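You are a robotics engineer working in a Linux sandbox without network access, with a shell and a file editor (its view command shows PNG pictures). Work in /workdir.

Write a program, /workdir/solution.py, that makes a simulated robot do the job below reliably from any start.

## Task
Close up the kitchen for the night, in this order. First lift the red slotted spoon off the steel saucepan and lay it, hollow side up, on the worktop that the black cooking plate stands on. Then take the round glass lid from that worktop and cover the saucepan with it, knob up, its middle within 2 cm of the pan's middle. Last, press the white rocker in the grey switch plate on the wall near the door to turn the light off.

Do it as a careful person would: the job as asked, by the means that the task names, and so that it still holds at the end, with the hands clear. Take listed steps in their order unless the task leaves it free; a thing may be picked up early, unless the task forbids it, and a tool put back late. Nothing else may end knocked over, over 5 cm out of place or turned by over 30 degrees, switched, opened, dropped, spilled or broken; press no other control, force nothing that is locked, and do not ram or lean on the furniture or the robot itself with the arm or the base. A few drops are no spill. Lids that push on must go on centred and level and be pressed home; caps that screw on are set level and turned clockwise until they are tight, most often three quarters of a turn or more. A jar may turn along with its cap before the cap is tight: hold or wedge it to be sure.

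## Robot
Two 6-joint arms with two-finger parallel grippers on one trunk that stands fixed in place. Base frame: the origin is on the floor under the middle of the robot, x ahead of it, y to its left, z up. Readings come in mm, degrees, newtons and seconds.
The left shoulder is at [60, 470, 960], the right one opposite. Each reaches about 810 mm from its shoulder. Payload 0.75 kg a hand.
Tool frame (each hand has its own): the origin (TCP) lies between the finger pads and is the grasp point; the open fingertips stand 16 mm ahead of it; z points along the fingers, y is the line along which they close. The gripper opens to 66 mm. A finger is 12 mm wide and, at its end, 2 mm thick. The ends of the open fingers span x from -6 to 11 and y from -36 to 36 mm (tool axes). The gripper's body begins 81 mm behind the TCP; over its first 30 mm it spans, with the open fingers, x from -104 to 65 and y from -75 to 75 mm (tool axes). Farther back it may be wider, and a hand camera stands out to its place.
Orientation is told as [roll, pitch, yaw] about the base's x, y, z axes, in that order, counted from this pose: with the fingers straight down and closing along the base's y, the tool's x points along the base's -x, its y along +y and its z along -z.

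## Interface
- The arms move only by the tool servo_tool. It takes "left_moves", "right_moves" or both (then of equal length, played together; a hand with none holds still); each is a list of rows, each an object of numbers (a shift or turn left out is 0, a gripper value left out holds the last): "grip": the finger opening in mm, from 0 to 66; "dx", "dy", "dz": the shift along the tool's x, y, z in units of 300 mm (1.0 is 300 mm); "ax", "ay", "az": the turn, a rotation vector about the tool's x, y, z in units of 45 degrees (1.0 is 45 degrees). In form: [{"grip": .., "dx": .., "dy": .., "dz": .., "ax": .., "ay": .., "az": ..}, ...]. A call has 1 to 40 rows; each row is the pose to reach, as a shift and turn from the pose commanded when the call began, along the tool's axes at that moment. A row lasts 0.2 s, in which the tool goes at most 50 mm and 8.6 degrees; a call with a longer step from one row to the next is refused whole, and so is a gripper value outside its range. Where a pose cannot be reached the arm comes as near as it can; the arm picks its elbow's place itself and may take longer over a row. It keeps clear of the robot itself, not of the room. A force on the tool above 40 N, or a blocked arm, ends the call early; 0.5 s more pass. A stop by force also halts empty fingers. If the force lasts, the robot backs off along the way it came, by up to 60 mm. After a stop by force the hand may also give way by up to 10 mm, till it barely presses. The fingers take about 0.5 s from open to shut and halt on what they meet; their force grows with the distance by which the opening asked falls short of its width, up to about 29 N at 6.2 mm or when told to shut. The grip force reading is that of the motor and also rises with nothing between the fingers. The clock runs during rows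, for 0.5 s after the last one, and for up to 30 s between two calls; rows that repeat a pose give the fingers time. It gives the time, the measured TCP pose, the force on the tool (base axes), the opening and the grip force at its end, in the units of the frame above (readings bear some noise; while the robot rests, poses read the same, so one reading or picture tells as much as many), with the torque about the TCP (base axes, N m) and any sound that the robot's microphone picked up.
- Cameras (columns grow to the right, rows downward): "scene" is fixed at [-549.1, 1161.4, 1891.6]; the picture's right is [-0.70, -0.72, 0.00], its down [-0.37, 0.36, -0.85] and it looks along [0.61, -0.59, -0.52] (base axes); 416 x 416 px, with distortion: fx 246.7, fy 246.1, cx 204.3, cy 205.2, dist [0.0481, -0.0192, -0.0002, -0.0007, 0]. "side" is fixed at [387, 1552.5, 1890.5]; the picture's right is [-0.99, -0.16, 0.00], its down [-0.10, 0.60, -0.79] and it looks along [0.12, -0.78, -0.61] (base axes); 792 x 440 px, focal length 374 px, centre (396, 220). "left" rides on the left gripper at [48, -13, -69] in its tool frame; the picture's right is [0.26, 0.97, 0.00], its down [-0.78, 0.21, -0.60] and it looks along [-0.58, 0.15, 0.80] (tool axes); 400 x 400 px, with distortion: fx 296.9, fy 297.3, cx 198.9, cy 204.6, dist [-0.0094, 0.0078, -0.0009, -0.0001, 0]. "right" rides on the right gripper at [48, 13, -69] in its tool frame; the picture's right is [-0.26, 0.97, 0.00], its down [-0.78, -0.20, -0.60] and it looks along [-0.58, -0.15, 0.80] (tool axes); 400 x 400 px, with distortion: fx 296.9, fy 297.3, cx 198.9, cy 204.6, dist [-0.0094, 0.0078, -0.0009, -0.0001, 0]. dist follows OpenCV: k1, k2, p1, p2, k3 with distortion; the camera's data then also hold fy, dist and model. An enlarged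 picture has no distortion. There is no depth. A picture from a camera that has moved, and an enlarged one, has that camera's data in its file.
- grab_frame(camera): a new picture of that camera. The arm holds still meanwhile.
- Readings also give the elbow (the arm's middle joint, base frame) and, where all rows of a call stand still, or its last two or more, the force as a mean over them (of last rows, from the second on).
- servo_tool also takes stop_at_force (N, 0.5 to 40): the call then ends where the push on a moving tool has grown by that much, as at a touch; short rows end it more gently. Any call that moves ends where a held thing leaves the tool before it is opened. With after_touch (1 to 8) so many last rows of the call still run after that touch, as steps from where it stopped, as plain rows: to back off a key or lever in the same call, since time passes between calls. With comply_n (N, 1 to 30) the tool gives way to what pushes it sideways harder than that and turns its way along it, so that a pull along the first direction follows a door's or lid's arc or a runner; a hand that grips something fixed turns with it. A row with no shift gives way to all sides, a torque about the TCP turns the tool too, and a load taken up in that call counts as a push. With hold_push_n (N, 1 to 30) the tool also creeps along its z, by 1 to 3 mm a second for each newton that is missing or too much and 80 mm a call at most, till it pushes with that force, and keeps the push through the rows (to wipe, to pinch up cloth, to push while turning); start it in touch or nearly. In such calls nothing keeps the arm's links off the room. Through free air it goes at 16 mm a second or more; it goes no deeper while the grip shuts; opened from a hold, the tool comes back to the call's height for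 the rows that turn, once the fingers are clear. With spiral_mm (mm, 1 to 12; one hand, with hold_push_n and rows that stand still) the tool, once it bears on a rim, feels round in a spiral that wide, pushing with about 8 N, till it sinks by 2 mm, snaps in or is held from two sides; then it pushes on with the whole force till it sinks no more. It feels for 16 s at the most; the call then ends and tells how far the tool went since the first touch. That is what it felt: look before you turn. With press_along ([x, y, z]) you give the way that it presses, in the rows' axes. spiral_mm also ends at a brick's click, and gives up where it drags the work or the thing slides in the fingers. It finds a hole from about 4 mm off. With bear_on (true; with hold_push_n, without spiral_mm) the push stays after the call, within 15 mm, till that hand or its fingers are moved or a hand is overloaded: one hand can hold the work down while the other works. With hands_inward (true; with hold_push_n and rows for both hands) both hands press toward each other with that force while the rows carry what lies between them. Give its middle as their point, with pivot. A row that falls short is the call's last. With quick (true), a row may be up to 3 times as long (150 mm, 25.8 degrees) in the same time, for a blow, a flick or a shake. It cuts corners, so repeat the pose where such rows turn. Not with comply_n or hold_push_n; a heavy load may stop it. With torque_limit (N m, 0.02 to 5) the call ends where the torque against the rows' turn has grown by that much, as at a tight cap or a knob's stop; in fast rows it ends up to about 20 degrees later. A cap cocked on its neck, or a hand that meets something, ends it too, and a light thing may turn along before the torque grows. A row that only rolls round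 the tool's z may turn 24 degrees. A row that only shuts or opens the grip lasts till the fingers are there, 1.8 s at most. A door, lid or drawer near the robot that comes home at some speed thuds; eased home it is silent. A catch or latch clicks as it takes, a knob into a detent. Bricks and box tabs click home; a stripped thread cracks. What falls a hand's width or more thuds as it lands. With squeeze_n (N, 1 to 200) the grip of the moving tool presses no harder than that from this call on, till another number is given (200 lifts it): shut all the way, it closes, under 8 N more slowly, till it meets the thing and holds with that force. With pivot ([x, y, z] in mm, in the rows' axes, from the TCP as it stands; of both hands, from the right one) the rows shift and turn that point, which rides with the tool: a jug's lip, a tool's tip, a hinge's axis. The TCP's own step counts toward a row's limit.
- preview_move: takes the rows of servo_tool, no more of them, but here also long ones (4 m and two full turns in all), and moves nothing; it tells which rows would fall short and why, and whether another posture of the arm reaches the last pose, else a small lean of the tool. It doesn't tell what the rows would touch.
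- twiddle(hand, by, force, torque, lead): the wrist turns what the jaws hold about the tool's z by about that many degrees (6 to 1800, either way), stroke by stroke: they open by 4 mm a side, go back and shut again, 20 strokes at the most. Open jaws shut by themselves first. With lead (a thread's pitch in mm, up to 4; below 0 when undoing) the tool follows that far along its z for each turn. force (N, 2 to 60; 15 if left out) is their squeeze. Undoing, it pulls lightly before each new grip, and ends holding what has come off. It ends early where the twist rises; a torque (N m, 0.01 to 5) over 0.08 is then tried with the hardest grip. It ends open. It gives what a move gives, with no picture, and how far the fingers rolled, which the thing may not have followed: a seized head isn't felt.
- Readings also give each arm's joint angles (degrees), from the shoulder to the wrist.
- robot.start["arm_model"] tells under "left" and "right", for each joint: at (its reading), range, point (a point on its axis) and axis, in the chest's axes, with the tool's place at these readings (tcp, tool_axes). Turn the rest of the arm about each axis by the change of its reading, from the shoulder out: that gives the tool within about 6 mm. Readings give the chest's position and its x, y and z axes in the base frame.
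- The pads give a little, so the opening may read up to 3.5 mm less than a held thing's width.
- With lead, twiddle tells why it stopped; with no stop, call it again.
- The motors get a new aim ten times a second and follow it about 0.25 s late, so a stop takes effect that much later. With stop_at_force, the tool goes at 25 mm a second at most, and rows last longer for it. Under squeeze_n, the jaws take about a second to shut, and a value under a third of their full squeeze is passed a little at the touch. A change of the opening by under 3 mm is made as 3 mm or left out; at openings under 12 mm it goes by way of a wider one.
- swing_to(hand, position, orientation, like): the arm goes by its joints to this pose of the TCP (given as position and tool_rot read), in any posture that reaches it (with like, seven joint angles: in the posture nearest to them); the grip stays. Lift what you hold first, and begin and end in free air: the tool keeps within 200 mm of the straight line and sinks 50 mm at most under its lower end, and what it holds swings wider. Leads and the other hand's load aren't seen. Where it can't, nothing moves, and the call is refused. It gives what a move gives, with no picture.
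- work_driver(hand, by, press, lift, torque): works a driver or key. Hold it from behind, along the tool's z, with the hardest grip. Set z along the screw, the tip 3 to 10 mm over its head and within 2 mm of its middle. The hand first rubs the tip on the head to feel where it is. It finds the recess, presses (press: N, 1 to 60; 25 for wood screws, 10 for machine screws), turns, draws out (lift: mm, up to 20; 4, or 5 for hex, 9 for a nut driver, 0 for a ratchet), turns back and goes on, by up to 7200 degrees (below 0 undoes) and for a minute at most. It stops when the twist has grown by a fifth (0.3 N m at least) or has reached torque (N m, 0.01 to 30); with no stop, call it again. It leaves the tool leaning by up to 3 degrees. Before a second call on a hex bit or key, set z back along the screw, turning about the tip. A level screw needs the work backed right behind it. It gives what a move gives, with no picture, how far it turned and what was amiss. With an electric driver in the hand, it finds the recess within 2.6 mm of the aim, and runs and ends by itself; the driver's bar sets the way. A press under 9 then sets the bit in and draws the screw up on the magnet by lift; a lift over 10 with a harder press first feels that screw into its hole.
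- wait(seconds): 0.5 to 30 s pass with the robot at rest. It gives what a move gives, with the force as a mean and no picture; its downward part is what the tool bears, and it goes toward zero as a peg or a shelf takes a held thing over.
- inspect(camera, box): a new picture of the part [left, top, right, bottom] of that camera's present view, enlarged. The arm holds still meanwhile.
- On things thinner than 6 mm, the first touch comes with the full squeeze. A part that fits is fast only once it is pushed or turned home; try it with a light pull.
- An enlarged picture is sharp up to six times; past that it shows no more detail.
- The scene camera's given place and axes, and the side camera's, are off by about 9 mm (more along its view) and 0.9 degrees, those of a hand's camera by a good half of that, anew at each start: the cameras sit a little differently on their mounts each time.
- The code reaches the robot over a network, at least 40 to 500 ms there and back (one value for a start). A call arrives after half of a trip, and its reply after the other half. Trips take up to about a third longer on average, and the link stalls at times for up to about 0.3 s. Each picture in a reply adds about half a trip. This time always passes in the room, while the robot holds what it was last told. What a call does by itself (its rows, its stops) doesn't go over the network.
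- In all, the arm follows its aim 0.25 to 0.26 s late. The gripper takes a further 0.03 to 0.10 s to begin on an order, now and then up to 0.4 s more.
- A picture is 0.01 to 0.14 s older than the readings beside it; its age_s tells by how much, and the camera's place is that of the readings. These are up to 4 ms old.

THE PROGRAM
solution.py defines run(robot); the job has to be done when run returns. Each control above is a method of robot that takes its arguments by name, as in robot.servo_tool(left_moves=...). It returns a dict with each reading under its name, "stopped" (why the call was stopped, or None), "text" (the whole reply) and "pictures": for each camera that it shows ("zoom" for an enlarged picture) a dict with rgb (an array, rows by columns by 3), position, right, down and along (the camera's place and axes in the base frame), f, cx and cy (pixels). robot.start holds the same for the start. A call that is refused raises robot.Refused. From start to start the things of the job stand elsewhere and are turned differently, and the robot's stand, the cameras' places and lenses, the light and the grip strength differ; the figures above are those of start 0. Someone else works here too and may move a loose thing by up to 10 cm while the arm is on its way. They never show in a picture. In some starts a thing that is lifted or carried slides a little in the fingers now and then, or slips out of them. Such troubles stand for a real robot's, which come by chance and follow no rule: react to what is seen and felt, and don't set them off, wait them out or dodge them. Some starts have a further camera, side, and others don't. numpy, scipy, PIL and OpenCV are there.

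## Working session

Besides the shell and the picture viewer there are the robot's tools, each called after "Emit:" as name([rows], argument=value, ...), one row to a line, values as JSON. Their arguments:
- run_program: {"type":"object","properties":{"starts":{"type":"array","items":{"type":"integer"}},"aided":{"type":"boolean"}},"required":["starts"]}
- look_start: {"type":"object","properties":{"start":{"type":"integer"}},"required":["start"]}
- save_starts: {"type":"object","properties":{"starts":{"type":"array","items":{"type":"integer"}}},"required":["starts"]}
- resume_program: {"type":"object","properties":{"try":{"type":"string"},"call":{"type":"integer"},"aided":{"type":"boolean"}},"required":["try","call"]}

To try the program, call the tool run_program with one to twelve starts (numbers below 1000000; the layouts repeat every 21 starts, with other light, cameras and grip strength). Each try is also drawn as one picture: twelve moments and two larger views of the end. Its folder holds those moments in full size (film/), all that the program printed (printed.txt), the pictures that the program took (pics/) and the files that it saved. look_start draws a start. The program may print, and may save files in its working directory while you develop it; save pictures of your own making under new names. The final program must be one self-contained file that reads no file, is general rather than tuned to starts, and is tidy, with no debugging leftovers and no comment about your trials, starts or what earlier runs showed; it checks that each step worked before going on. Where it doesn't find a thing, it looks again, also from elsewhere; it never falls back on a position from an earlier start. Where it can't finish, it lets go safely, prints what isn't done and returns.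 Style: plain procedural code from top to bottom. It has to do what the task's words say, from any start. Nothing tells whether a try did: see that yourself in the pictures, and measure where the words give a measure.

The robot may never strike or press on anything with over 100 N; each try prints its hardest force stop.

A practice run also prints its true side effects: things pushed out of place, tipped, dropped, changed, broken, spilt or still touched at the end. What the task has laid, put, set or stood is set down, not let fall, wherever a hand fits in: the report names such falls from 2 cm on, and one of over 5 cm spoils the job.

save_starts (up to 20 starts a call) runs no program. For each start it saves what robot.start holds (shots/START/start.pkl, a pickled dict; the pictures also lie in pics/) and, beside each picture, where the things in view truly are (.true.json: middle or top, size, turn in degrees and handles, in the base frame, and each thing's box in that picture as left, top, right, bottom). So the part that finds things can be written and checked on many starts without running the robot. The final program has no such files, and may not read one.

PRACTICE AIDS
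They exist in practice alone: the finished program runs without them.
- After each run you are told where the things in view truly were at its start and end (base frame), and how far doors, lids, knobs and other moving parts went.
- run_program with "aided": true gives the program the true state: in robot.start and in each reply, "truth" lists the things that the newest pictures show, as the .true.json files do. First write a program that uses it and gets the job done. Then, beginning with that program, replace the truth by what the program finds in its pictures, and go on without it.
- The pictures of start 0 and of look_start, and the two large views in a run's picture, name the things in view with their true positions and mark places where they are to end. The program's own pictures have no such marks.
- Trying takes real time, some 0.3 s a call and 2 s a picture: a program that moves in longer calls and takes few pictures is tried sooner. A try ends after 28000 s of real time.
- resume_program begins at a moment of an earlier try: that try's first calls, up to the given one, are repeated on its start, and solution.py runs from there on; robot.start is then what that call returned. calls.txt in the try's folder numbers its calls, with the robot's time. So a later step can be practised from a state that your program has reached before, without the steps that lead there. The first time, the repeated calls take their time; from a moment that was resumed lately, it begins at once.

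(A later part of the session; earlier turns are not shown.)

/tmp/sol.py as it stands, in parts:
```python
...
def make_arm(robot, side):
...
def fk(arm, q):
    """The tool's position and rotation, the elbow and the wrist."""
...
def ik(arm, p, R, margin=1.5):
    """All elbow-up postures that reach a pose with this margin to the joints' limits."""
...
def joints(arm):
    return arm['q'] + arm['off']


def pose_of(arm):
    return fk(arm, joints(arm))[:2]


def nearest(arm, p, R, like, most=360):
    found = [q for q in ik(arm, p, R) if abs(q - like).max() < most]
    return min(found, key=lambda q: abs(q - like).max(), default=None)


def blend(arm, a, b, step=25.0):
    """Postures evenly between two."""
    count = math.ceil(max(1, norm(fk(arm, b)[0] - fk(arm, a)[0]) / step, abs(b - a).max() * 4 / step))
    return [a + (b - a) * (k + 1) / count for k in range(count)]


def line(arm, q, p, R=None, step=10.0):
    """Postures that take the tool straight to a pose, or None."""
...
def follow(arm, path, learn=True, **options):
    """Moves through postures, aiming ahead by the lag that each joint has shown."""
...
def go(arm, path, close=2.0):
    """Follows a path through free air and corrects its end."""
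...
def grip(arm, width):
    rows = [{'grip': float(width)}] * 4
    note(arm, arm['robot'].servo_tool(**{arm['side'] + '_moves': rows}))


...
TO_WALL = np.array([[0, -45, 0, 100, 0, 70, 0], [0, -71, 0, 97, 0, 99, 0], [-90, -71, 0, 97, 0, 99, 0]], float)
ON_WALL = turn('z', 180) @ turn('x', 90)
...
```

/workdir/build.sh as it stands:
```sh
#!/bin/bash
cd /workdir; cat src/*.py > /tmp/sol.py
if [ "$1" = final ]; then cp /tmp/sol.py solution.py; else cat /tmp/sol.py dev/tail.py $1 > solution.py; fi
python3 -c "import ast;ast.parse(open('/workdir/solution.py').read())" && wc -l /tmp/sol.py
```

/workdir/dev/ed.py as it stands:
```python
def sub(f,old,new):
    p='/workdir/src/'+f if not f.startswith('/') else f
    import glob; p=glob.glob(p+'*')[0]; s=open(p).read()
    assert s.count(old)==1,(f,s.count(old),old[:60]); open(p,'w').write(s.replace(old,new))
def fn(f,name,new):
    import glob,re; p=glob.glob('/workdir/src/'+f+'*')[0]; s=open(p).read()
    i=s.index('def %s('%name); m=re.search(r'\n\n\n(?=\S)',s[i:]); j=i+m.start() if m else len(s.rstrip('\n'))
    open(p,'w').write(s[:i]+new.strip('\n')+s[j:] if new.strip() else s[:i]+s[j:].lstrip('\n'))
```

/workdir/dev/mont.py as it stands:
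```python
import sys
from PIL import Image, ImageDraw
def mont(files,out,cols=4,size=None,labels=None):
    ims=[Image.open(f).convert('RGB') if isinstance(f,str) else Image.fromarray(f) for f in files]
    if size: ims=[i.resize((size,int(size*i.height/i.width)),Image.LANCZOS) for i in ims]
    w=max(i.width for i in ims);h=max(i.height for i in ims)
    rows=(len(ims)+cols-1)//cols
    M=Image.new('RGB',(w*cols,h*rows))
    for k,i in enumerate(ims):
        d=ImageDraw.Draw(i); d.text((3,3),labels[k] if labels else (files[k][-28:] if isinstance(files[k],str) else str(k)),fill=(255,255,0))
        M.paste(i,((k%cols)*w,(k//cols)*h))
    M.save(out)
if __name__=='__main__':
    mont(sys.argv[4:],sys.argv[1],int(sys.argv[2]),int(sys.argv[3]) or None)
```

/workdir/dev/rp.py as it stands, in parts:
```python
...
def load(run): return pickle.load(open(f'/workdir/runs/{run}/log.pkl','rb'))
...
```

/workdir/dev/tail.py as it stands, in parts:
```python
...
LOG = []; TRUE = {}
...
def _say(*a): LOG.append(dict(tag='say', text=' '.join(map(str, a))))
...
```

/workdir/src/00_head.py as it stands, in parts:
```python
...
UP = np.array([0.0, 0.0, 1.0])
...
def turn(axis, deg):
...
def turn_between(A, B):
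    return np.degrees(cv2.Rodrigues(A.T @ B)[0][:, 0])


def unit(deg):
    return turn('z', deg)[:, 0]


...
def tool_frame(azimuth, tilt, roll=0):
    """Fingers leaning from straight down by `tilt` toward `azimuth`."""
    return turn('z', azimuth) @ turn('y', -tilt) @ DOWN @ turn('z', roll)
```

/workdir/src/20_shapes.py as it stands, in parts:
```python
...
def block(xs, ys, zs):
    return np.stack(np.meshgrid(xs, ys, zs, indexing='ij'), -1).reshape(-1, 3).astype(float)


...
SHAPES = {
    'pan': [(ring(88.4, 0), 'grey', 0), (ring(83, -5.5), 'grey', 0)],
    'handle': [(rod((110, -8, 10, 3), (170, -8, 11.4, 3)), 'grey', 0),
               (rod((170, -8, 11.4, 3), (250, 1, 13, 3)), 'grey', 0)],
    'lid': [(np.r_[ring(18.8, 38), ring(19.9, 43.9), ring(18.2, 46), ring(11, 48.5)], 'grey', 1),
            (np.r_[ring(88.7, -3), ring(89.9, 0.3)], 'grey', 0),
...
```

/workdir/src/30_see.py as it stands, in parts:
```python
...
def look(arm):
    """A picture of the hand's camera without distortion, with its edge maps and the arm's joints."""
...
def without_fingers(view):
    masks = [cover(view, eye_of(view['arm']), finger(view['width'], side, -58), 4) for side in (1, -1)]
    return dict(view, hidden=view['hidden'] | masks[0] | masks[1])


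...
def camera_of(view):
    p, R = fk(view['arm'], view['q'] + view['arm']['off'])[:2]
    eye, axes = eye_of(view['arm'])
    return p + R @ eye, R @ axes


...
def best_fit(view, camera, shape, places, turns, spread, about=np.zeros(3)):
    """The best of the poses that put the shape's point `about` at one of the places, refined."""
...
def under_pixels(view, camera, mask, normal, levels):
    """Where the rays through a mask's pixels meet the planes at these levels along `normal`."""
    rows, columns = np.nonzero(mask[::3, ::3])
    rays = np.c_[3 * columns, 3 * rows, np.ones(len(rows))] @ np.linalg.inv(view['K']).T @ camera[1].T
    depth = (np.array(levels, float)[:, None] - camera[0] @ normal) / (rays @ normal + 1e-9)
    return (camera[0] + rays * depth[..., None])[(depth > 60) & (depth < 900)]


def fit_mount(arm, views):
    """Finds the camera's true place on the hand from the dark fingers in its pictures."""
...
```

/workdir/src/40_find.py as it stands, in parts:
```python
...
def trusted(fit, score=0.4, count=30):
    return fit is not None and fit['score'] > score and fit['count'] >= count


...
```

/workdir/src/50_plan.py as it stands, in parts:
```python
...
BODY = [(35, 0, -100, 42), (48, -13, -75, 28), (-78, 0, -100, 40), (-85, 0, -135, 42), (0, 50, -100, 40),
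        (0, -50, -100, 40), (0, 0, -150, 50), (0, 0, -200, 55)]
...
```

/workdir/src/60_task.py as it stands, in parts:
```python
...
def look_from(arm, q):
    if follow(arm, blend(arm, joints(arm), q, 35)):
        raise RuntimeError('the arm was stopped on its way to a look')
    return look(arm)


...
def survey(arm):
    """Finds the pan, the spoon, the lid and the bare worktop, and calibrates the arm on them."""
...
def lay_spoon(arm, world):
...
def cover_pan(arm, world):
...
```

```bash
cd /workdir; cat > /tmp/a.py <<'E'
exec(open('/workdir/dev/rp.py').read())
robot=SimpleNamespace(start=pickle.load(open('/workdir/shots/0/start.pkl','rb')))
arm=make_arm(robot,'right'); print(arm['range'].T,[arm[k] for k in('sign','upper','fore','hand','lean','bend')])
for q in TO_WALL: print([x.round() for x in np.array(fk(arm,q),dtype=object)[[0,2,3]]],fk(arm,q)[1][:,2])
body=np.array(BODY,float)
for wy in (-635,-685,-735):
  for wx in (0,50,100):
    spot=np.array([wx,wy,1260.]); res=[]
    for az,tilt,roll in block(range(-135,-44,5),range(45,136,5),(0,90,-90,180)):
        R=tool_frame(az,tilt,roll)
        if R[1,2]>-0.68: continue
        out=(ON_WALL[:,2]-R[:,2]); out/=out[1]
        for q in ik(arm,spot-16*R[:,2],R,6):
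            way=[q]+[nearest(arm,spot-16*R[:,2]+b*out,R,q,50) for b in (30,70)]
            if any(e is None or e[5]<20 for e in way): continue
            p,_,el,wr=fk(arm,q)
            off=np.array([(fk(arm,e)[3]-arm['shoulder'])@unit(e[0]) for e in way]); 
            broom=((p+body[:,:3]@R.T)[:,1]-body[:,3]).min()-wy; eroom=min(fk(arm,e)[2][1] for e in way)-wy-50
            m=min(np.sign(off[0])*off)
            lim=min(np.delete(np.minimum(e-arm['range'][:,0],arm['range'][:,1]-e),2).min() for e in way)
            if broom>5 and eroom>30: res.append((min(m,5*lim,3*(broom+10)),az,tilt,roll,off.round(),round(broom),round(eroom),q.round()))
    print(wx,wy)
    for sgn in (1,-1):
        r=[x for x in res if x[4][0]*sgn>0 and abs(x[-1][0]+45)<80]
        for x in sorted(r,key=lambda x:-x[0])[:1]: print('   %.0f'%x[0],*x[1:])
E
python3 /tmp/a.py
```

```text
[[-175. -104.    0.    2. -175. -105. -175.]
 [ 175.   70.    0.  178.  175.  126.  175.]] [1.0, np.float64(305.894916597187), np.float64(299.91048664559895), np.float64(199.70500744848638), 11.235853659156845, -89.98703144178826]Traceback (most recent call last):
  File "/tmp/a.py", line 4, in <module>
    for q in TO_WALL: print([x.round() for x in np.array(fk(arm,q),dtype=object)[[0,2,3]]],fk(arm,q)[1][:,2])
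                                                ~~~~~~~~^^^^^^^^^^^^^^^^^^^^^^^^
ValueError: could not broadcast input array from shape (3,3) into shape (3,)
```

```bash
cd /workdir; sed -i 's/^for q in TO_WALL: print.*/for q in TO_WALL: print([fk(arm,q)[k].round() for k in (0,2,3)],fk(arm,q)[1][:,2])/' /tmp/a.py; python3 /tmp/a.py
```

```text
[[-175. -104.    0.    2. -175. -105. -175.]
 [ 175.   70.    0.  178.  175.  126.  175.]] [1.0, np.float64(305.894916597187), np.float64(299.91048664559895), np.float64(199.70500744848638), 11.235853659156845, -89.98703144178826]
[array([ 299., -470., 1272.]), array([-110., -470., 1214.]), array([ 136., -470., 1386.])] [ 0.8  0.  -0.6]
[array([  91., -470., 1269.]), array([-204., -470., 1114.]), array([ -73., -470., 1384.])] [ 0.8  0.  -0.6]
[array([  60., -501., 1269.]), array([  60., -206., 1114.]), array([  60., -337., 1384.])] [ 0.  -0.8 -0.6]
0 -635
   -61 -110.0 50.0 90.0 [ 11. -20. -61.] 13 307 [-109.  -53.    0.   98.   -1.   84.   90.]
   126 -70.0 65.0 90.0 [-128. -141. -164.] 32 155 [ -8. -76.   0. 106. -54.  99. 116.]
50 -635
   -57 -95.0 45.0 90.0 [ 14. -17. -57.] 6 304 [-76. -51.   0.  95. -13.  93. 103.]
   112 -60.0 70.0 0.0 [-112. -126. -152.] 29 141 [ -5. -77.   0. 111. -50.  89.  27.]
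100 -635
   -53 -75.0 45.0 90.0 [ 18. -12. -53.] 5 307 [-88. -50.   0.  94.   9.  91.  81.]
   82 -55.0 80.0 0.0 [ -82.  -99. -130.] 25 146 [ -6. -79.   0. 121. -51.  72.  32.]
0 -685
   -12 -110.0 50.0 90.0 [ 60.  30. -12.] 13 328 [-93. -46.   0.  97. -13.  80. 103.]
   117 -70.0 70.0 0.0 [-132. -135. -148.] 37 112 [ 11. -79.   0. 110. -72. 103.  31.]
50 -685
   -9 -95.0 45.0 90.0 [63. 34. -9.] 6 308 [-87. -44.   0.  93.  -6.  86.  96.]
   118 -60.0 70.0 0.0 [-118. -120. -133.] 29 71 [ 20. -78.   0. 111. -70. 101.  33.]
100 -685
   48 -100.0 135.0 -90.0 [93. 77. 72.] 6 151 [ -44.  -50.    0.  158. -144.   80.   37.]
   92 -55.0 85.0 0.0 [ -92.  -93. -110.] 26 41 [ 25. -83.   0. 125. -79.  87.  41.]
0 -735
   85 -125.0 105.0 0.0 [112.  94.  85.] 23 277 [ -58.  -49.    0.  139. -106.   68.   96.]
   96 -75.0 80.0 0.0 [-130. -123. -125.] 57 79 [ 28. -85.   0. 118. -95. 105.  34.]
50 -735
   96 -120.0 120.0 0.0 [133. 117. 106.] 22 274 [ -51.  -43.    0.  146. -125.   79.  112.]
   74 -60.0 85.0 0.0 [-142. -135. -136.] 35 48 [ 34. -89.   0. 121. -91.  96.  32.]
100 -735
   101 -105.0 110.0 0.0 [116. 104. 101.] 42 214 [ -37.  -48.    0.  142. -113.   71.  101.]
```

```bash
cd /workdir; python3 dev/mont.py /tmp/m.png 2 800 start0/pics/000_scene.png start0/pics/000_side.png
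```

```text
(no output)
```

View /tmp/m.png

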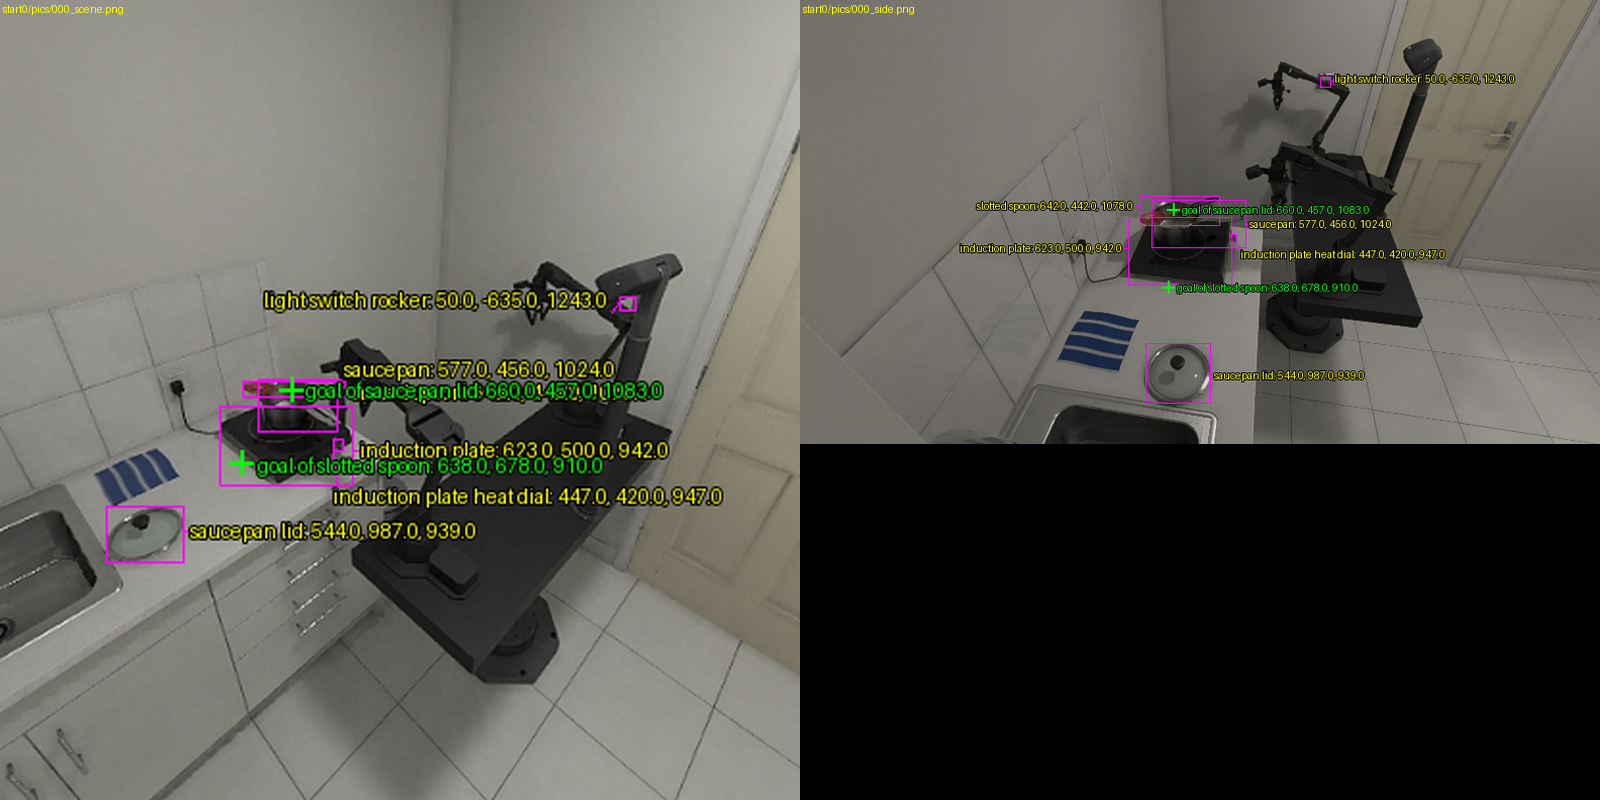

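```bash
cd /workdir; cat > src/70_switch.py <<'E'
# The right arm's way to a posture that faces the wall: it leans back over its shoulder before it turns.
UPRIGHT = np.array([0.0, -45, 0, 100, 0, 70, 0])
LEANING = np.array([0.0, -71, 0, 97, 0, 99, 0])
FACING = np.array([-90.0, -71, 0, 97, 0, 99, 0])
ON_WALL = turn('z', 180) @ turn('x', 90)
OFF_WALL = ON_WALL[:, 2]


def pass_through(arm, stops):
    for q in stops:
        if follow(arm, blend(arm, joints(arm), q, 30)):
            raise RuntimeError('the arm was stopped on its way')


def find_rocker(view, walls):
    view, camera = without_fingers(view), camera_of(view)
    seeds = ~view['hidden'] & (view['grey'] > np.median(view['grey']) - 0.4)
    places = under_pixels(view, camera, seeds, OFF_WALL, walls)
    fit = best_fit(view, camera, SHAPES['rocker'], places, [ON_WALL], [20, 20, 20, 8, 5, 5])
    return fit['pose'] if trusted(fit, 0.45, 22) and fit['shares'][0] > 0.65 else None


def before_spot(spot, R, gap):
    """Where the TCP stands when the fingertips are this far before a spot of the wall."""
    back = OFF_WALL - R[:, 2]
    return spot - R @ [2.7, 0, 16] + gap * back / (back @ OFF_WALL)


def wall_room(arm, q, spot):
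    """The room that the hand's body, and the elbow, keep from the wall."""
    p, R, elbow, _ = fk(arm, q)
    body = np.array(BODY)
    return ((p + body[:, :3] @ R.T - spot) @ OFF_WALL - body[:, 3]).min(), (elbow - spot) @ OFF_WALL - 50


def reach_out(arm, q):
    """How far the wrist stands before the shoulder's upright axis; on it the arm cannot be steered."""
    return (fk(arm, q)[3] - arm['shoulder']) @ unit(arm['sign'] * q[0])


def switch_route(arm, spot):
    """The stops from the leaning posture to one from which the fingers can press a spot of the wall."""
    best, most = None, 0
    for azimuth, tilt, _ in block(range(-130, -49, 5), range(55, 126, 5), [0]):
        R = tool_frame(azimuth, tilt)
        for q in ik(arm, before_spot(spot, R, 0), R, 6) if -R[:, 2] @ OFF_WALL > 0.72 else ():
            way = [q] + [nearest(arm, before_spot(spot, R, gap), R, q, 50) for gap in (35, 75)]
            if any(each is None or each[5] < 20 or abs(each[0]) > 80 or abs(each[4]) > 140 for each in way):
                continue
            side = np.sign(reach_out(arm, q))
            hand, elbow = np.min([wall_room(arm, each, spot) for each in way], 0)
            limits = np.delete(np.minimum(way - arm['range'][:, 0], arm['range'][:, 1] - way), 2, 1).min()
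            worth = min(min(side * reach_out(arm, each) for each in way), 4 * hand, 1.6 * elbow, 7 * limits, 95)
            worth -= 25 * (1 + R[:, 2] @ OFF_WALL)
            if worth > most:
                best, most = [UPRIGHT] * (side > 0) + [np.r_[0, way[2][1:4], 0, way[2][5:]], way[2]], worth
    if best is None:
        raise RuntimeError('the switch is out of reach')
    return best


def brightness(robot):
    return robot.grab_frame(camera='scene')['pictures']['scene']['rgb'].mean()


def switch_off(arm):
    pass_through(arm, [UPRIGHT, LEANING, FACING])
    rocker = None
    for turned, nod in ((0, 0), (-22, 0), (22, 0), (0, -18), (0, 15), (-45, 0), (45, 0)):
        view = look_from(arm, FACING + [turned, 0, 0, 0, 0, nod, 0])
        if not turned and not nod:
            fit_mount(arm, [view])
        rocker = find_rocker(view, arm['shoulder'][1] - np.arange(80, 400, 14))
        if rocker:
            break
    else:
        raise RuntimeError('the light switch was not found')
    half = 16
    route = switch_route(arm, rocker[0] + half * UP)
    pass_through(arm, [LEANING] + route)
    R = fk(arm, route[-1])[1]
    for gap in (75, 35):
        go(arm, line(arm, joints(arm), before_spot(rocker[0] + half * UP, R, gap), R))
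        before = look(arm)
        rocker = find_rocker(before, rocker[0][1] + np.arange(-24, 25, 4)) or rocker
    there = joints(arm)
    spot = rocker[0] + half * UP
    grip(arm, 0)
    go(arm, line(arm, joints(arm), before_spot(spot, R, 14), R), 1.5)
    for gap in np.arange(9, -13, -3):
        stop = follow(arm, line(arm, joints(arm), before_spot(spot, R, 0) + gap * OFF_WALL, R, 1.5), learn=False)
        _say('EXP', gap, pose_of(arm)[0] - before_spot(spot, R, 0), LOG[-1].get('right_ft_force'), brightness(arm['robot']), TRUE['light switch rocker'].get('now'))
        if stop or (pose_of(arm)[0] - before_spot(spot, R, 0))[1] - gap > 8:
            break
    go(arm, blend(arm, joints(arm), there, 10))
    grip(arm, 66)
    after = look(arm)
    _say('EXP light', before['rgb'].mean(), after['rgb'].mean(), turn_between(ON_WALL, rocker[1]), turn_between(ON_WALL, (find_rocker(after, rocker[0][1] + np.arange(-18, 19, 4)) or (0, ON_WALL))[1]))
    pass_through(arm, route[::-1])


def run(robot):
    left, right = make_arm(robot, 'left'), make_arm(robot, 'right')
    try:
        world = survey(left)
        lay_spoon(left, world)
        cover_pan(left, world)
    except RuntimeError as trouble:
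        print('Not done:', trouble)
    switch_off(right)
E
cat > /tmp/a.py <<'E'
exec(open('/workdir/dev/rp.py').read())
robot=SimpleNamespace(start=pickle.load(open('/workdir/shots/0/start.pkl','rb')))
arm=make_arm(robot,'right')
for wy in (-620,-635,-660,-685,-710,-735,-755):
  for wx in (-20,0,50,100,120):
    spot=np.array([wx,wy,1260.])
    try: r=switch_route(arm,spot)
    except RuntimeError: print(wx,wy,'none'); continue
    st=[LEANING]+r; path=[q for a,b in zip(st,st[1:]) for q in blend(arm,a,b,10)]
    tip=min((fk(arm,q)[0]+fk(arm,q)[1]@[0,s*36,16]-spot)[1] for q in path for s in (1,-1))
    seg=[q for a,b in zip(st[-3:],st[-2:]) for q in blend(arm,a,b,10)]
    print(wx,wy,len(r),r[-1].round(),'dir',fk(arm,r[-1])[1][:,2],'room',np.min([wall_room(arm,q,spot) for q in path],0).round(),'tip %.0f'%tip,'axis %.0f'%min(abs(reach_out(arm,q)) for q in seg))
E
python3 /tmp/a.py; python3 - <<'E'
import json,glob
for s in range(21):
    for f in glob.glob(f'/workdir/shots/{s}/pics/*scene*.true.json')+glob.glob(f'/workdir/shots/{s}/*scene*.true.json'):
        d=json.load(open(f)); d=d if isinstance(d,list) else d.get('things',d)
        print(s,[t['centre'][:2] for t in d if t['name']=='induction plate'],end='; ')
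E
```

```text
0 [[623.0, 500.0]]; 1 [[573.0, 500.0]]; 2 [[573.0, 500.0]]; 3 [[623.0, 450.0]]; 4 [[573.0, 500.0]]; 5 [[573.0, 400.0]]; 6 [[573.0, 500.0]]; 7 [[573.0, 500.0]]; 8 [[673.0, 500.0]]; 9 [[573.0, 400.0]]; 10 [[573.0, 450.0]]; 11 [[573.0, 400.0]]; 12 [[573.0, 400.0]]; 13 [[573.0, 500.0]]; 14 [[573.0, 400.0]]; 15 [[573.0, 500.0]]; 16 [[623.0, 450.0]]; 17 [[673.0, 400.0]]; 18 [[573.0, 500.0]]; 19 [[573.0, 500.0]]; 20 [[573.0, 500.0]]; Traceback (most recent call last):
  File "/tmp/a.py", line 7, in <module>
    try: r=switch_route(arm,spot)
           ~~~~~~~~~~~~^^^^^^^^^^
  File "<string>", line 1121, in switch_route
TypeError: can't multiply sequence by non-int of type 'numpy.bool'
```

```bash
cd /workdir; sed -i 's/\[UPRIGHT\] \* (side > 0)/[UPRIGHT] * int(side > 0)/' src/70_switch.py; python3 /tmp/a.py
```

```text
-20 -620 2 [-60. -90.   0. 118. -32.  71.  14.] dir [ 0.  -1.  -0.1] room [ 60. 100.] tip 50 axis 136
0 -620 2 [-59. -90.   0. 118. -27.  70.  12.] dir [ 0.1 -1.  -0.1] room [ 60. 100.] tip 54 axis 136
50 -620 2 [-53. -90.   0. 118. -19.  68.   9.] dir [ 0.3 -0.9 -0.1] room [ 60. 100.] tip 59 axis 136
100 -620 2 [-43. -89.   0. 119. -13.  65.   6.] dir [ 0.6 -0.8 -0.1] room [ 60. 100.] tip 54 axis 135
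120 -620 2 [-49. -91.   0. 125.  -7.  56.   4.] dir [ 0.6 -0.8 -0. ] room [ 60. 100.] tip 54 axis 134
-20 -635 2 [-50. -90.   0. 118. -36.  72.  16.] dir [ 0.1 -1.  -0.1] room [ 75. 115.] tip 55 axis 137
0 -635 2 [-49. -90.   0. 118. -32.  71.  15.] dir [ 0.2 -1.  -0.1] room [ 75. 115.] tip 58 axis 136
50 -635 2 [-42. -90.   0. 118. -25.  69.  12.] dir [ 0.4 -0.9 -0.1] room [ 75. 115.] tip 59 axis 136
100 -635 2 [-39. -92.   0. 125. -19.  58.  10.] dir [ 0.6 -0.8  0. ] room [ 75. 115.] tip 54 axis 134
120 -635 2 [-35. -91.   0. 125. -18.  57.  10.] dir [ 0.6 -0.8 -0. ] room [ 75. 115.] tip 52 axis 130
-20 -660 2 [-44. -88.   0. 120. -44.  71.  21.] dir [ 0.1 -1.  -0.1] room [ 98. 140.] tip 60 axis 134
0 -660 2 [-43. -88.   0. 120. -40.  70.  20.] dir [ 0.2 -1.  -0.1] room [ 98. 140.] tip 62 axis 134
50 -660 2 [-34. -88.   0. 120. -33.  68.  17.] dir [ 0.4 -0.9 -0.1] room [ 96. 140.] tip 60 axis 134
100 -660 2 [-30. -90.   0. 126. -30.  58.  17.] dir [ 0.6 -0.8 -0. ] room [ 92. 140.] tip 54 axis 124
120 -660 2 [-25. -89.   0. 126. -30.  57.  18.] dir [ 0.6 -0.8  0. ] room [ 88. 140.] tip 52 axis 117
-20 -685 2 [-36. -90.   0. 126. -55.  68.  28.] dir [ 0.1 -1.   0. ] room [112. 165.] tip 63 axis 126
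0 -685 2 [-35. -90.   0. 126. -51.  66.  27.] dir [ 0.2 -1.   0. ] room [112. 165.] tip 64 axis 127
50 -685 2 [-25. -87.   0. 121. -43.  69.  23.] dir [ 0.4 -0.9 -0.1] room [109. 165.] tip 60 axis 129
100 -685 2 [-19. -89.   0. 127. -43.  60.  25.] dir [ 0.6 -0.8  0. ] room [ 99. 165.] tip 54 axis 113
120 -685 3 [  20.  -48.    0.  156. -121.  124.   88.] dir [-0.1 -0.8  0.6] room [ 68. 103.] tip 26 axis 79
-20 -710 2 [-26. -89.   0. 127. -65.  71.  34.] dir [ 0.1 -1.  -0. ] room [125. 190.] tip 67 axis 114
0 -710 2 [-24. -89.   0. 127. -62.  70.  33.] dir [ 0.2 -1.  -0. ] room [124. 190.] tip 67 axis 114
50 -710 2 [-14. -90.   0. 126. -57.  68.  30.] dir [ 0.4 -0.9  0. ] room [116. 190.] tip 60 axis 122
100 -710 3 [   4.  -50.    0.  156. -122.  115.   93.] dir [-0.2 -0.8  0.6] room [ 83. 176.] tip 32 axis 79
120 -710 3 [   6.  -50.    0.  156. -122.  112.   95.] dir [-0.1 -0.8  0.6] room [ 84. 170.] tip 31 axis 79
-20 -735 2 [-14. -88.   0. 127. -76.  78.  38.] dir [ 0.1 -1.  -0. ] room [135. 215.] tip 70 axis 105
0 -735 2 [-12. -88.   0. 127. -73.  76.  37.] dir [ 0.2 -1.  -0. ] room [133. 215.] tip 68 axis 106
50 -735 3 [ -11.  -49.    0.  148. -113.  112.   91.] dir [-0.5 -0.8  0.4] room [ 97. 215.] tip 44 axis 79
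100 -735 3 [   8.  -50.    0.  136. -103.  112.   81.] dir [-0.3 -1.   0.2] room [107. 187.] tip 61 axis 78
120 -735 3 [ 12. -49.   0. 127. -95. 112.  77.] dir [-0.2 -1.   0. ] room [111. 176.] tip 68 axis 77
-20 -755 2 [ -3. -87.   0. 128. -84.  85.  40.] dir [ 0.1 -1.   0. ] room [137. 235.] tip 71 axis 102
0 -755 2 [  1. -86.   0. 121. -76.  86.  34.] dir [ 0.3 -1.  -0.1] room [133. 228.] tip 65 axis 125
50 -755 3 [ -9. -51.   0. 128. -94. 106.  77.] dir [-0.4 -0.9  0. ] room [112. 235.] tip 60 axis 77
100 -755 3 [ -1. -49.   0. 127. -93. 104.  78.] dir [-0.3 -1.  -0. ] room [118. 235.] tip 66 axis 77
120 -755 3 [  1. -49.   0. 127. -92. 101.  78.] dir [-0.2 -1.   0. ] room [120. 231.] tip 69 axis 77
```

```bash
cd /workdir; python3 - <<'E'
exec(open('/workdir/dev/ed.py').read())
sub('70',"[UPRIGHT] * int(side > 0) + [np.r_[0, way[2][1:4], 0, way[2][5:]], way[2]]","[UPRIGHT if side > 0 else LEANING, way[2]]")
s=open('/tmp/a.py').read().replace("zip(st[-3:],st[-2:])","zip(st[-2:],st[-1:])").replace("(-620,-635,-660,-685,-710,-735,-755)","(-620,-685,-710,-735,-755)").replace("(-20,0,50,100,120)","(-20,50,120)")
open('/tmp/a.py','w').write(s)
E
python3 /tmp/a.py; cat > /tmp/onlyswitch.py <<'E'
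def _run(robot): switch_off(make_arm(robot,'right'))
E
./build.sh /tmp/onlyswitch.py
```

```text
-20 -620 2 [-60. -90.   0. 118. -32.  71.  14.] dir [ 0.  -1.  -0.1] room [ 60. 100.] tip 50 axis 134
50 -620 2 [-53. -90.   0. 118. -19.  68.   9.] dir [ 0.3 -0.9 -0.1] room [ 60. 100.] tip 58 axis 135
120 -620 2 [-49. -91.   0. 125.  -7.  56.   4.] dir [ 0.6 -0.8 -0. ] room [ 60. 100.] tip 54 axis 134
-20 -685 2 [-36. -90.   0. 126. -55.  68.  28.] dir [ 0.1 -1.   0. ] room [113. 165.] tip 65 axis 126
50 -685 2 [-25. -87.   0. 121. -43.  69.  23.] dir [ 0.4 -0.9 -0.1] room [109. 165.] tip 60 axis 129
120 -685 2 [  20.  -48.    0.  156. -121.  124.   88.] dir [-0.1 -0.8  0.6] room [ 85. 103.] tip 28 axis 79
-20 -710 2 [-26. -89.   0. 127. -65.  71.  34.] dir [ 0.1 -1.  -0. ] room [126. 190.] tip 68 axis 114
50 -710 2 [-14. -90.   0. 126. -57.  68.  30.] dir [ 0.4 -0.9  0. ] room [116. 190.] tip 60 axis 122
120 -710 2 [   6.  -50.    0.  156. -122.  112.   95.] dir [-0.1 -0.8  0.6] room [ 91. 170.] tip 31 axis 78
-20 -735 2 [-14. -88.   0. 127. -76.  78.  38.] dir [ 0.1 -1.  -0. ] room [135. 215.] tip 71 axis 105
50 -735 2 [ -11.  -49.    0.  148. -113.  112.   91.] dir [-0.5 -0.8  0.4] room [ 90. 215.] tip 35 axis 78
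120 -735 2 [ 12. -49.   0. 127. -95. 112.  77.] dir [-0.2 -1.   0. ] room [123. 176.] tip 68 axis 77
-20 -755 2 [ -3. -87.   0. 128. -84.  85.  40.] dir [ 0.1 -1.   0. ] room [137. 235.] tip 71 axis 102
50 -755 2 [ -9. -51.   0. 128. -94. 106.  77.] dir [-0.4 -0.9  0. ] room [112. 235.] tip 58 axis 77
120 -755 2 [  1. -49.   0. 127. -92. 101.  78.] dir [-0.2 -1.   0. ] room [128. 231.] tip 69 axis 77
1175 /tmp/sol.py
```

Emit:
run_program(starts=[1,5,17], aided=true)

```text
start 1: the program ran to its end; ended at 105 s after 31 calls; force stops 1, the hardest at 40 N; side effects: none; picture: runs/014_start1/film.png
truly, at the start (base frame, mm): slotted spoon middle [660.0, 509.0, 1078.0], turned 82.0 degrees; right sink unit worktop top [588.0, 678.0, 910.0], turned -90.0 degrees; saucepan lid middle [489.0, 989.0, 939.0], turned 8.0 degrees; saucepan middle [601.0, 476.0, 1024.0], turned -138.0 degrees; light switch rocker middle [0.0, -635.0, 1243.0], turned to 7.0 degrees (shut -7.0, open 7.0); induction plate heat dial middle [397.0, 420.0, 947.0], turned to 210.0 degrees (shut 210.0, open 0.0); induction plate middle [573.0, 500.0, 942.0], turned -90.0 degrees
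truly, at the end (base frame, mm): slotted spoon middle [660.0, 509.0, 1078.0], turned 82.0 degrees; right sink unit worktop top [588.0, 678.0, 910.0], turned -90.0 degrees; saucepan lid middle [489.0, 989.0, 939.0], turned 8.0 degrees; saucepan middle [601.0, 476.0, 1024.0], turned -138.0 degrees; light switch rocker middle [0.0, -635.0, 1243.0], turned to 7.0 degrees (shut -7.0, open 7.0); induction plate heat dial middle [397.0, 420.0, 947.0], turned to 210.0 degrees (shut 210.0, open 0.0); induction plate middle [573.0, 500.0, 942.0], turned -90.0 degrees
truly, parts that move: light switch rocker turns from -7 (shut) to 7 (open) degrees: 7 at the start, 7 to 7 on the way, 7 at the end; induction plate heat dial turns from 210 (shut) to 0 (open) degrees: 210 at the start, 210 to 210 on the way, 210 at the end
ine 1231, in _run
    def _run(robot): switch_off(make_arm(robot,'right'))
                     ~~~~~~~~~~^^^^^^^^^^^^^^^^^^^^^^^^^
  File "solution.py", line 1164, in switch_off
    pass_through(arm, route[::-1])
    ~~~~~~~~~~~~^^^^^^^^^^^^^^^^^^
  File "solution.py", line 1077, in pass_through
    raise RuntimeError('the arm was stopped on its way')
RuntimeError: the arm was stopped on its way

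start 5: the program ran to its end; ended at 105 s after 33 calls; force stops 0; side effects: none; picture: runs/014_start5/film.png
truly, at the start (base frame, mm): slotted spoon middle [602.0, 350.0, 1078.0], turned 45.0 degrees; right sink unit worktop top [588.0, 578.0, 910.0], turned -90.0 degrees; saucepan lid middle [421.0, 812.0, 939.0], turned 144.0 degrees; saucepan middle [536.0, 359.0, 1024.0], turned -175.0 degrees; light switch rocker middle [0.0, -735.0, 1243.0], turned to 7.0 degrees (shut -7.0, open 7.0); induction plate heat dial middle [397.0, 320.0, 947.0], turned to 210.0 degrees (shut 210.0, open 0.0); induction plate middle [573.0, 400.0, 942.0], turned -90.0 degrees; top sink unit drawer middle [525.0, 521.0, 787.0], slid to 0.0 (shut 0.0, open 475.0)
truly, at the end (base frame, mm): slotted spoon middle [602.0, 350.0, 1078.0], turned 45.0 degrees; right sink unit worktop top [588.0, 578.0, 910.0], turned -90.0 degrees; saucepan lid middle [421.0, 812.0, 939.0], turned 144.0 degrees; saucepan middle [536.0, 359.0, 1024.0], turned -175.0 degrees; light switch rocker middle [0.0, -735.0, 1243.0], turned to 7.0 degrees (shut -7.0, open 7.0); induction plate heat dial middle [397.0, 320.0, 947.0], turned to 210.0 degrees (shut 210.0, open 0.0); induction plate middle [573.0, 400.0, 942.0], turned -90.0 degrees; top sink unit drawer middle [525.0, 521.0, 787.0], slid to 0.0 (shut 0.0, open 475.0)
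truly, parts that move: light switch rocker turns from -7 (shut) to 7 (open) degrees: 7 at the start, 7 to 7 on the way, 7 at the end; induction plate heat dial turns from 210 (shut) to 0 (open) degrees: 210 at the start, 210 to 210 on the way, 210 at the end; top sink unit drawer slides from 0 (shut) to 475 (open) mm: 0 at the start, 0 to 0 on the way, 0 at the end

start 17: the program ran to its end; ended at 32 s after 12 calls; force stops 0; side effects: none; picture: runs/014_start17/film.png
truly, at the start (base frame, mm): slotted spoon middle [688.0, 358.0, 1078.0], turned 42.0 degrees; right sink unit worktop top [688.0, 578.0, 910.0], turned -90.0 degrees; saucepan lid middle [508.0, 883.0, 939.0], turned 27.0 degrees; saucepan middle [623.0, 371.0, 1024.0], turned -178.0 degrees; light switch rocker middle [100.0, -735.0, 1243.0], turned to 7.0 degrees (shut -7.0, open 7.0); induction plate heat dial middle [497.0, 320.0, 947.0], turned to 210.0 degrees (shut 210.0, open 0.0); induction plate middle [673.0, 400.0, 942.0], turned -90.0 degrees
truly, at the end (base frame, mm): slotted spoon middle [688.0, 358.0, 1078.0], turned 42.0 degrees; right sink unit worktop top [688.0, 578.0, 910.0], turned -90.0 degrees; saucepan lid middle [508.0, 883.0, 939.0], turned 27.0 degrees; saucepan middle [623.0, 371.0, 1024.0], turned -178.0 degrees; light switch rocker middle [100.0, -735.0, 1243.0], turned to 7.0 degrees (shut -7.0, open 7.0); induction plate heat dial middle [497.0, 320.0, 947.0], turned to 210.0 degrees (shut 210.0, open 0.0); induction plate middle [673.0, 400.0, 942.0], turned -90.0 degrees
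truly, parts that move: light switch rocker turns from -7 (shut) to 7 (open) degrees: 7 at the start, 7 to 7 on the way, 7 at the end; induction plate heat dial turns from 210 (shut) to 0 (open) degrees: 210 at the start, 210 to 210 on the way, 210 at the end
"solution.py", line 1148, in switch_off
    go(arm, line(arm, joints(arm), before_spot(rocker[0] + half * UP, R, gap), R))
    ~~^^^^^^^^^^^^^^^^^^^^^^^^^^^^^^^^^^^^^^^^^^^^^^^^^^^^^^^^^^^^^^^^^^^^^^^^^^^^
  File "solution.py", line 226, in go
    stopped = follow(arm, path)
  File "solution.py", line 209, in follow
    for q in path:
             ^^^^
TypeError: 'NoneType' object is not iterable
```

```bash
cd /workdir; for s in 1 5 17; do cut -c1-170 runs/014_start$s/trace.txt; echo; done
```

```text
rocker 5 sc0.75 n48 [9] p[ -12.4 -637.6 1253. ] sl96.5 True true [   0. -635. 1243.]
rocker 12 sc0.15 n5 [3] p[ 798.3 -626.2 1150.3] sl90.1 False true [   0. -635. 1243.]
rocker 16 sc0.17 n6 [3] p[ 763.  -618.9 1122.3] sl91.1 False true [   0. -635. 1243.]
grip 0 -> 0.0 tcp [  98.8 -534.2 1242.8]
EXP 9 [134.5  79.9 -55.9] [-1.3, 2.6, 10.0] 133.42954881656806 7.0
  !! call 27 stopped in row 9 (right hand): the force on the tool passed its limit at 40 N (the readings are from after the stop); the commanded pose is now the measured 
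grip 66 -> 66.0 tcp [ 127.1 -422.6 1232.4]
rocker 29 sc0.11 n4 [3] p[ 768.8 -627.6 1680.1] sl90.4 False true [   0. -635. 1243.]
EXP light 101.898865 101.59433 [ 6.5 -0.2  1.3] [0. 0. 0.]
  !! call 31 stopped in row 4 (right hand): the arm was blocked (upper arm on something outside); the commanded pose is now the measured one []
Traceback (most recent call last):
  File "solution.py", line 1227, in run
    try: _run(Spy(robot))
         ~~~~^^^^^^^^^^^^
  File "solution.py", line 1231, in _run
    def _run(robot): switch_off(make_arm(robot,'right'))
                     ~~~~~~~~~~^^^^^^^^^^^^^^^^^^^^^^^^^
  File "solution.py", line 1164, in switch_off
    pass_through(arm, route[::-1])
    ~~~~~~~~~~~~^^^^^^^^^^^^^^^^^^
  File "solution.py", line 1077, in pass_through
    raise RuntimeError('the arm was stopped on its way')
RuntimeError: the arm was stopped on its way


rocker 5 sc0.73 n36 [9] p[ -12.6 -726.8 1240.7] sl93.4 True true [   0. -735. 1243.]
rocker 12 sc0.35 n13 [8] p[  -9.3 -722.6 1244.9] sl90.4 False true [   0. -735. 1243.]
rocker 16 sc0.24 n6 [4] p[ 693.6 -702.1 1283.9] sl90.9 False true [   0. -735. 1243.]
grip 0 -> 0.0 tcp [  88.  -588.6 1219.5]
EXP 9 [102.6 104.3 -75.8] [-1.2, 0.1, 9.2] 136.8870712370562 7.0
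grip 66 -> 66.1 tcp [  88.1 -468.4 1215.6]
rocker 31 sc0.17 n6 [3] p[ 781.7 -711.4 1562.3] sl90.6 False true [   0. -735. 1243.]
EXP light 106.62745 109.14805 [ 3.4 -1.3 -0.2] [0. 0. 0.]

rocker 5 sc0.74 n39 [9] p[ 114.6 -735.6 1240.8] sl93.7 True true [ 100. -735. 1243.]
rocker 12 sc0.73 n63 [9] p[ 108.4 -739.7 1252.4] sl97.1 True true [ 100. -735. 1243.]
Traceback (most recent call last):
  File "solution.py", line 1227, in run
    try: _run(Spy(robot))
         ~~~~^^^^^^^^^^^^
  File "solution.py", line 1231, in _run
    def _run(robot): switch_off(make_arm(robot,'right'))
                     ~~~~~~~~~~^^^^^^^^^^^^^^^^^^^^^^^^^
  File "solution.py", line 1148, in switch_off
    go(arm, line(arm, joints(arm), before_spot(rocker[0] + half * UP, R, gap), R))
    ~~^^^^^^^^^^^^^^^^^^^^^^^^^^^^^^^^^^^^^^^^^^^^^^^^^^^^^^^^^^^^^^^^^^^^^^^^^^^^
  File "solution.py", line 226, in go
    stopped = follow(arm, path)
  File "solution.py", line 209, in follow
    for q in path:
             ^^^^
TypeError: 'NoneType' object is not iterable
```

```bash
cd /workdir; cat > /tmp/a.py <<'E'
exec(open('/workdir/dev/rp.py').read())
for s in (1,5,17):
    L=load(f'014_start{s}'); print(s)
    for l in L:
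        if l['tag']=='servo_tool' and l['n']<20:
            print(l['n'],len(l['kw']['right_moves']),np.array(l['right_joint angles']).round(),l['right_position'],[x[:200] for x in l['text'].split('\n') if not x.startswith(('left','right','chest','time'))])
        elif l['tag']=='grab_frame' and 'arm' in l: print(l['n'],'look aim',l['arm']['aim'].round(), l['arm']['lag'][:2].ravel())
E
python3 /tmp/a.py
```

```text
1
1 12 [  1. -46.   0. 100.  -1.  70.   1.] [291.5, -468.9, 1279.9] []
2 7 [ -1. -71.   0.  97.   1.  99.   0.] [87.6, -466.5, 1271.6] []
3 23 [-87. -72.   0.  98.  -1.  99.   1.] [57.0, -498.7, 1265.3] []
4 1 [-90. -72.   0.  97.  -2.  99.   0.] [54.9, -499.0, 1267.9] []
5 look aim [-92. -71.   0.  97.  -0.  98.  -2.] [ 2.3  0.   0.   0.4 -1.1  0.5  1.7 -0.2  0.3  0.  -0.4  0.3 -0.3  0.7]
6 24 [ -0. -72.   0.  97.   1.  98.  -2.] [86.6, -465.6, 1273.3] []
7 1 [  0. -72.   0.  97.   1.  99.  -1.] [88.9, -465.4, 1268.2] []
8 15 [-24. -78.   0. 105. -14.  87.   6.] [68.2, -524.9, 1268.9] []
9 30 [-18. -81.   0. 106. -12.  88.   9.] [63.6, -516.4, 1261.9] []
10 1 [-18. -81.   0. 106. -12.  88.   9.] [63.7, -516.5, 1261.7] []
11 1 [-18. -81.   0. 106. -12.  88.   9.] [63.7, -516.5, 1261.5] []
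12 look aim [-57. -93.   0. 122. -40.  66.  21.] [ 39.2  11.7   0.    0.4  27.4  16.6  -0.1  -0.7   0.3   0.  -11.6   0.2  -0.3 -11.8]
13 35 [-21. -79.   0. 114.  -9.  80.   7.] [111.5, -523.4, 1239.8] []
14 1 [-15. -80.   0. 114. -15.  80.  12.] [101.3, -533.1, 1242.3] []
15 1 [-14. -81.   0. 114. -15.  80.  13.] [99.8, -534.5, 1242.7] []
16 look aim [-46. -90.   0. 125. -52.  65.  30.] [ 31.2   9.6   0.    0.4  37.2  14.2  -0.1  -0.7   6.    0.  -10.5   0.2  -0.3 -17.3]
17 4 [-14. -81.   0. 114. -16.  81.  13.] [98.8, -534.2, 1242.8] []
18 36 [-10. -80.   0. 116. -18.  77.  16.] [114.1, -542.0, 1237.4] []
19 1 [-10. -80.   0. 116. -18.  77.  16.] [114.1, -542.2, 1237.3] []
29 look aim [ 20. -78.   0. 116.   6.  78.  24.] [ 27.9   9.6   0.    0.4  42.   10.1  -0.1  -0.7   8.2   0.   -9.4   0.2  -0.3 -19.2]
5
1 12 [ -0. -46.   0. 100.   0.  70.  -0.] [292.3, -469.3, 1277.9] []
2 7 [  0. -72.   0.  97.   0.  99.   0.] [87.3, -469.8, 1270.0] []
3 14 [-88. -72.   0.  96.  -1. 100.   1.] [56.7, -490.6, 1270.3] []
4 1 [-90. -71.   0.  97.  -1.  99.   0.] [56.1, -498.9, 1269.3] []
5 look aim [-92. -70.   0.  97.   0.  98.  -1.] [ 2.3 -0.4  0.   0.9 -1.   0.5  0.2 -0.2  0.3  0.  -0.2 -0.2 -0.6 -0.2]
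6 24 [ -0. -71.   0.  97.   1.  99.  -2.] [92.2, -466.2, 1268.3] []
7 1 [  0. -71.   0.  97.   1.  99.  -0.] [90.1, -465.7, 1269.2] []
8 20 [-10. -81.   0. 113. -37.  86.  19.] [52.3, -590.0, 1245.7] []
9 22 [-10. -83.   0. 110. -30.  90.  18.] [48.2, -567.7, 1243.1] []
10 1 [-13. -83.   0. 110. -32.  91.  16.] [33.4, -571.6, 1245.8] []
11 1 [-13. -83.   0. 110. -32.  91.  16.] [32.4, -571.9, 1245.9] []
12 look aim [-20. -95.   0. 132. -75.  71.  39.] [  6.6  12.5   0.    0.9  43.1  20.1  -0.1   4.3   0.3   0.  -21.4  -0.1  -0.6 -23.4]
13 25 [ -3. -83.   0. 116. -42.  94.  24.] [41.7, -602.1, 1215.5] []
14 2 [  2. -83.   0. 118. -38.  86.  28.] [81.8, -591.2, 1220.5] []
15 1 [  3. -84.   0. 119. -37.  85.  29.] [87.3, -588.8, 1219.5] []
16 look aim [ 10. -94.   0. 132. -91.  82.  43.] [  6.6  12.5   0.    0.9  53.3   4.   -0.1  -6.9   0.3   0.  -14.   -0.1   6.8 -14.7]
17 4 [  3. -84.   0. 119. -37.  85.  29.] [88.2, -588.9, 1219.4] []
18 29 [ 10. -84.   0. 122. -43.  86.  35.] [102.0, -599.8, 1208.2] []
19 2 [ 10. -84.   0. 122. -44.  93.  35.] [86.5, -606.1, 1189.7] []
31 look aim [ -2. -88.   0. 124. -42.  80.  34.] [  6.4  11.6   0.  -15.1  41.6  18.7  -1.1 -10.5   0.3   0.  -16.3  34.4  -3.3  -1.8]
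17
1 12 [  0. -47.   0. 100.  -0.  70.  -0.] [290.9, -469.9, 1279.2] []
2 7 [  0. -72.   0.  97.  -0.  99.   0.] [88.3, -470.4, 1269.9] []
3 13 [-88. -72.   0.  96.  -0. 100.   1.] [59.5, -493.1, 1270.0] []
4 1 [-90. -72.   0.  97.  -0.  99.   1.] [59.0, -496.8, 1268.3] []
5 look aim [-92. -70.   0.  97.   1.  99.  -1.] [ 2.2 -0.5  0.   0.9  0.2  0.3  0.2 -0.2  0.3  0.  -0.2 -0.2 -0.5 -0.2]
6 24 [  0. -71.   0.  97.   1.  99.  -2.] [89.0, -467.5, 1271.8] []
7 8 [  9. -55.   0.  99.  -8.  82.   6.] [216.5, -474.6, 1280.8] []
8 24 [-136.  -79.    0.  132.   50.   53.  -50.] [63.3, -636.3, 1248.1] []
9 36 [-174.  -75.    0.  132.   65.   80.  -75.] [29.9, -651.9, 1208.5] []
10 3 [-149.  -83.    0.  131.   61.   70.  -68.] [105.3, -634.8, 1231.2] []
11 1 [-156.  -84.    0.  131.   63.   76.  -71.] [106.7, -638.3, 1220.5] []
12 look aim [-166.  -93.    0.  123.   78.   76.  -34.] [  9.8   9.9   0.    0.9 140.1   0.    0.2  13.5 -33.9   0.    1.9 -14.8   0.8 -37.4]
```

```bash
cd /workdir; cat > /tmp/a.py <<'E'
exec(open('/workdir/dev/rp.py').read())
for s,ns in ((1,(8,9,10,27,31)),(5,(8,)),(17,(7,8,9))):
    L=load(f'014_start{s}'); print(s)
    for l in L:
        if l['tag']=='servo_tool' and l['n'] in ns:
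            print(l['n'],[k for k in l if not k.startswith(('left','right_'))] if l['n']==8 and s==1 else '',[x[:400] for x in l['text'].split('\n') if not x.startswith(('left','right_','chest'))])
E
python3 /tmp/a.py
```

```text
1
8 ['stopped', 'text', 'time', 'right hand out of reach, approached as far as the arm can', "right joints allow a turn about the tool's z of", 'chest position', 'chest axes', 'truth', 'tag', 'kw', 'n'] ['time: 22.2', "right hand out of reach, approached as far as the arm can: row 8 (row 8: the arm would meet the robot's body; short by 13.0 mm and 8.0 degrees)", "right joints allow a turn about the tool's z of: [160.0, -180.0]"]
9  ['time: 27.8', "right hand out of reach, approached as far as the arm can: row 24 (row 24: the arm would meet the robot's body; short by 4.0 mm and 2.0 degrees)", "right joints allow a turn about the tool's z of: [160.0, -180.0]"]
10  ['time: 28.8', "right joints allow a turn about the tool's z of: [160.0, -180.0]"]
27  ['time: 99.4', "right joints allow a turn about the tool's z of: [150.0, -200.0]", 'the right upper arm leant on something, up to 44 N', 'hardest press of base, trunk or arm so far: 43 N', 'stops so far: 1, the hardest at 40 N', 'stopped in row 9 (right hand): the force on the tool passed its limit at 40 N (the readings are from after the stop); the commanded pose is now the measured one']
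31  ['time: 105.0', "right hand out of reach, approached as far as the arm can: row 3 (row 3: the arm would meet the robot's body; short by 4.0 mm and 2.0 degrees)", "right joints allow a turn about the tool's z of: [140.0, -200.0]", 'the right upper arm leant on something, up to 40 N', 'hardest press of base, trunk or arm so far: 43 N', 'stops so far: 2, the hardest at 40 N', 'stopped in row 4 (right hand): the arm was blocked (upper arm on something outside); the commanded pose is now the measured one']
5
8  ['time: 21.7', "right hand out of reach, approached as far as the arm can: row 12 (row 12: the arm would meet the robot's body; short by 14.0 mm and 6.0 degrees)", "right joints allow a turn about the tool's z of: [150.0, -190.0]"]
17
7  ['time: 20.7', "right hand out of reach, approached as far as the arm can: row 5 (row 5: the arm can't take that pose from this posture; short by 10.0 mm and 1.0 degrees)", "right joints allow a turn about the tool's z of: [210.0, -220.0]"]
8  ['time: 26.9', "right joints allow a turn about the tool's z of: [220.0, -120.0]"]
9  ['time: 28.4', 'right hand out of reach, approached as far as the arm can: row 3 (row 3: joint 1 at its end (1 is at the shoulder); short by 8.0 mm and 3.0 degrees)', "right joints allow a turn about the tool's z of: [250.0, -100.0]"]
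```

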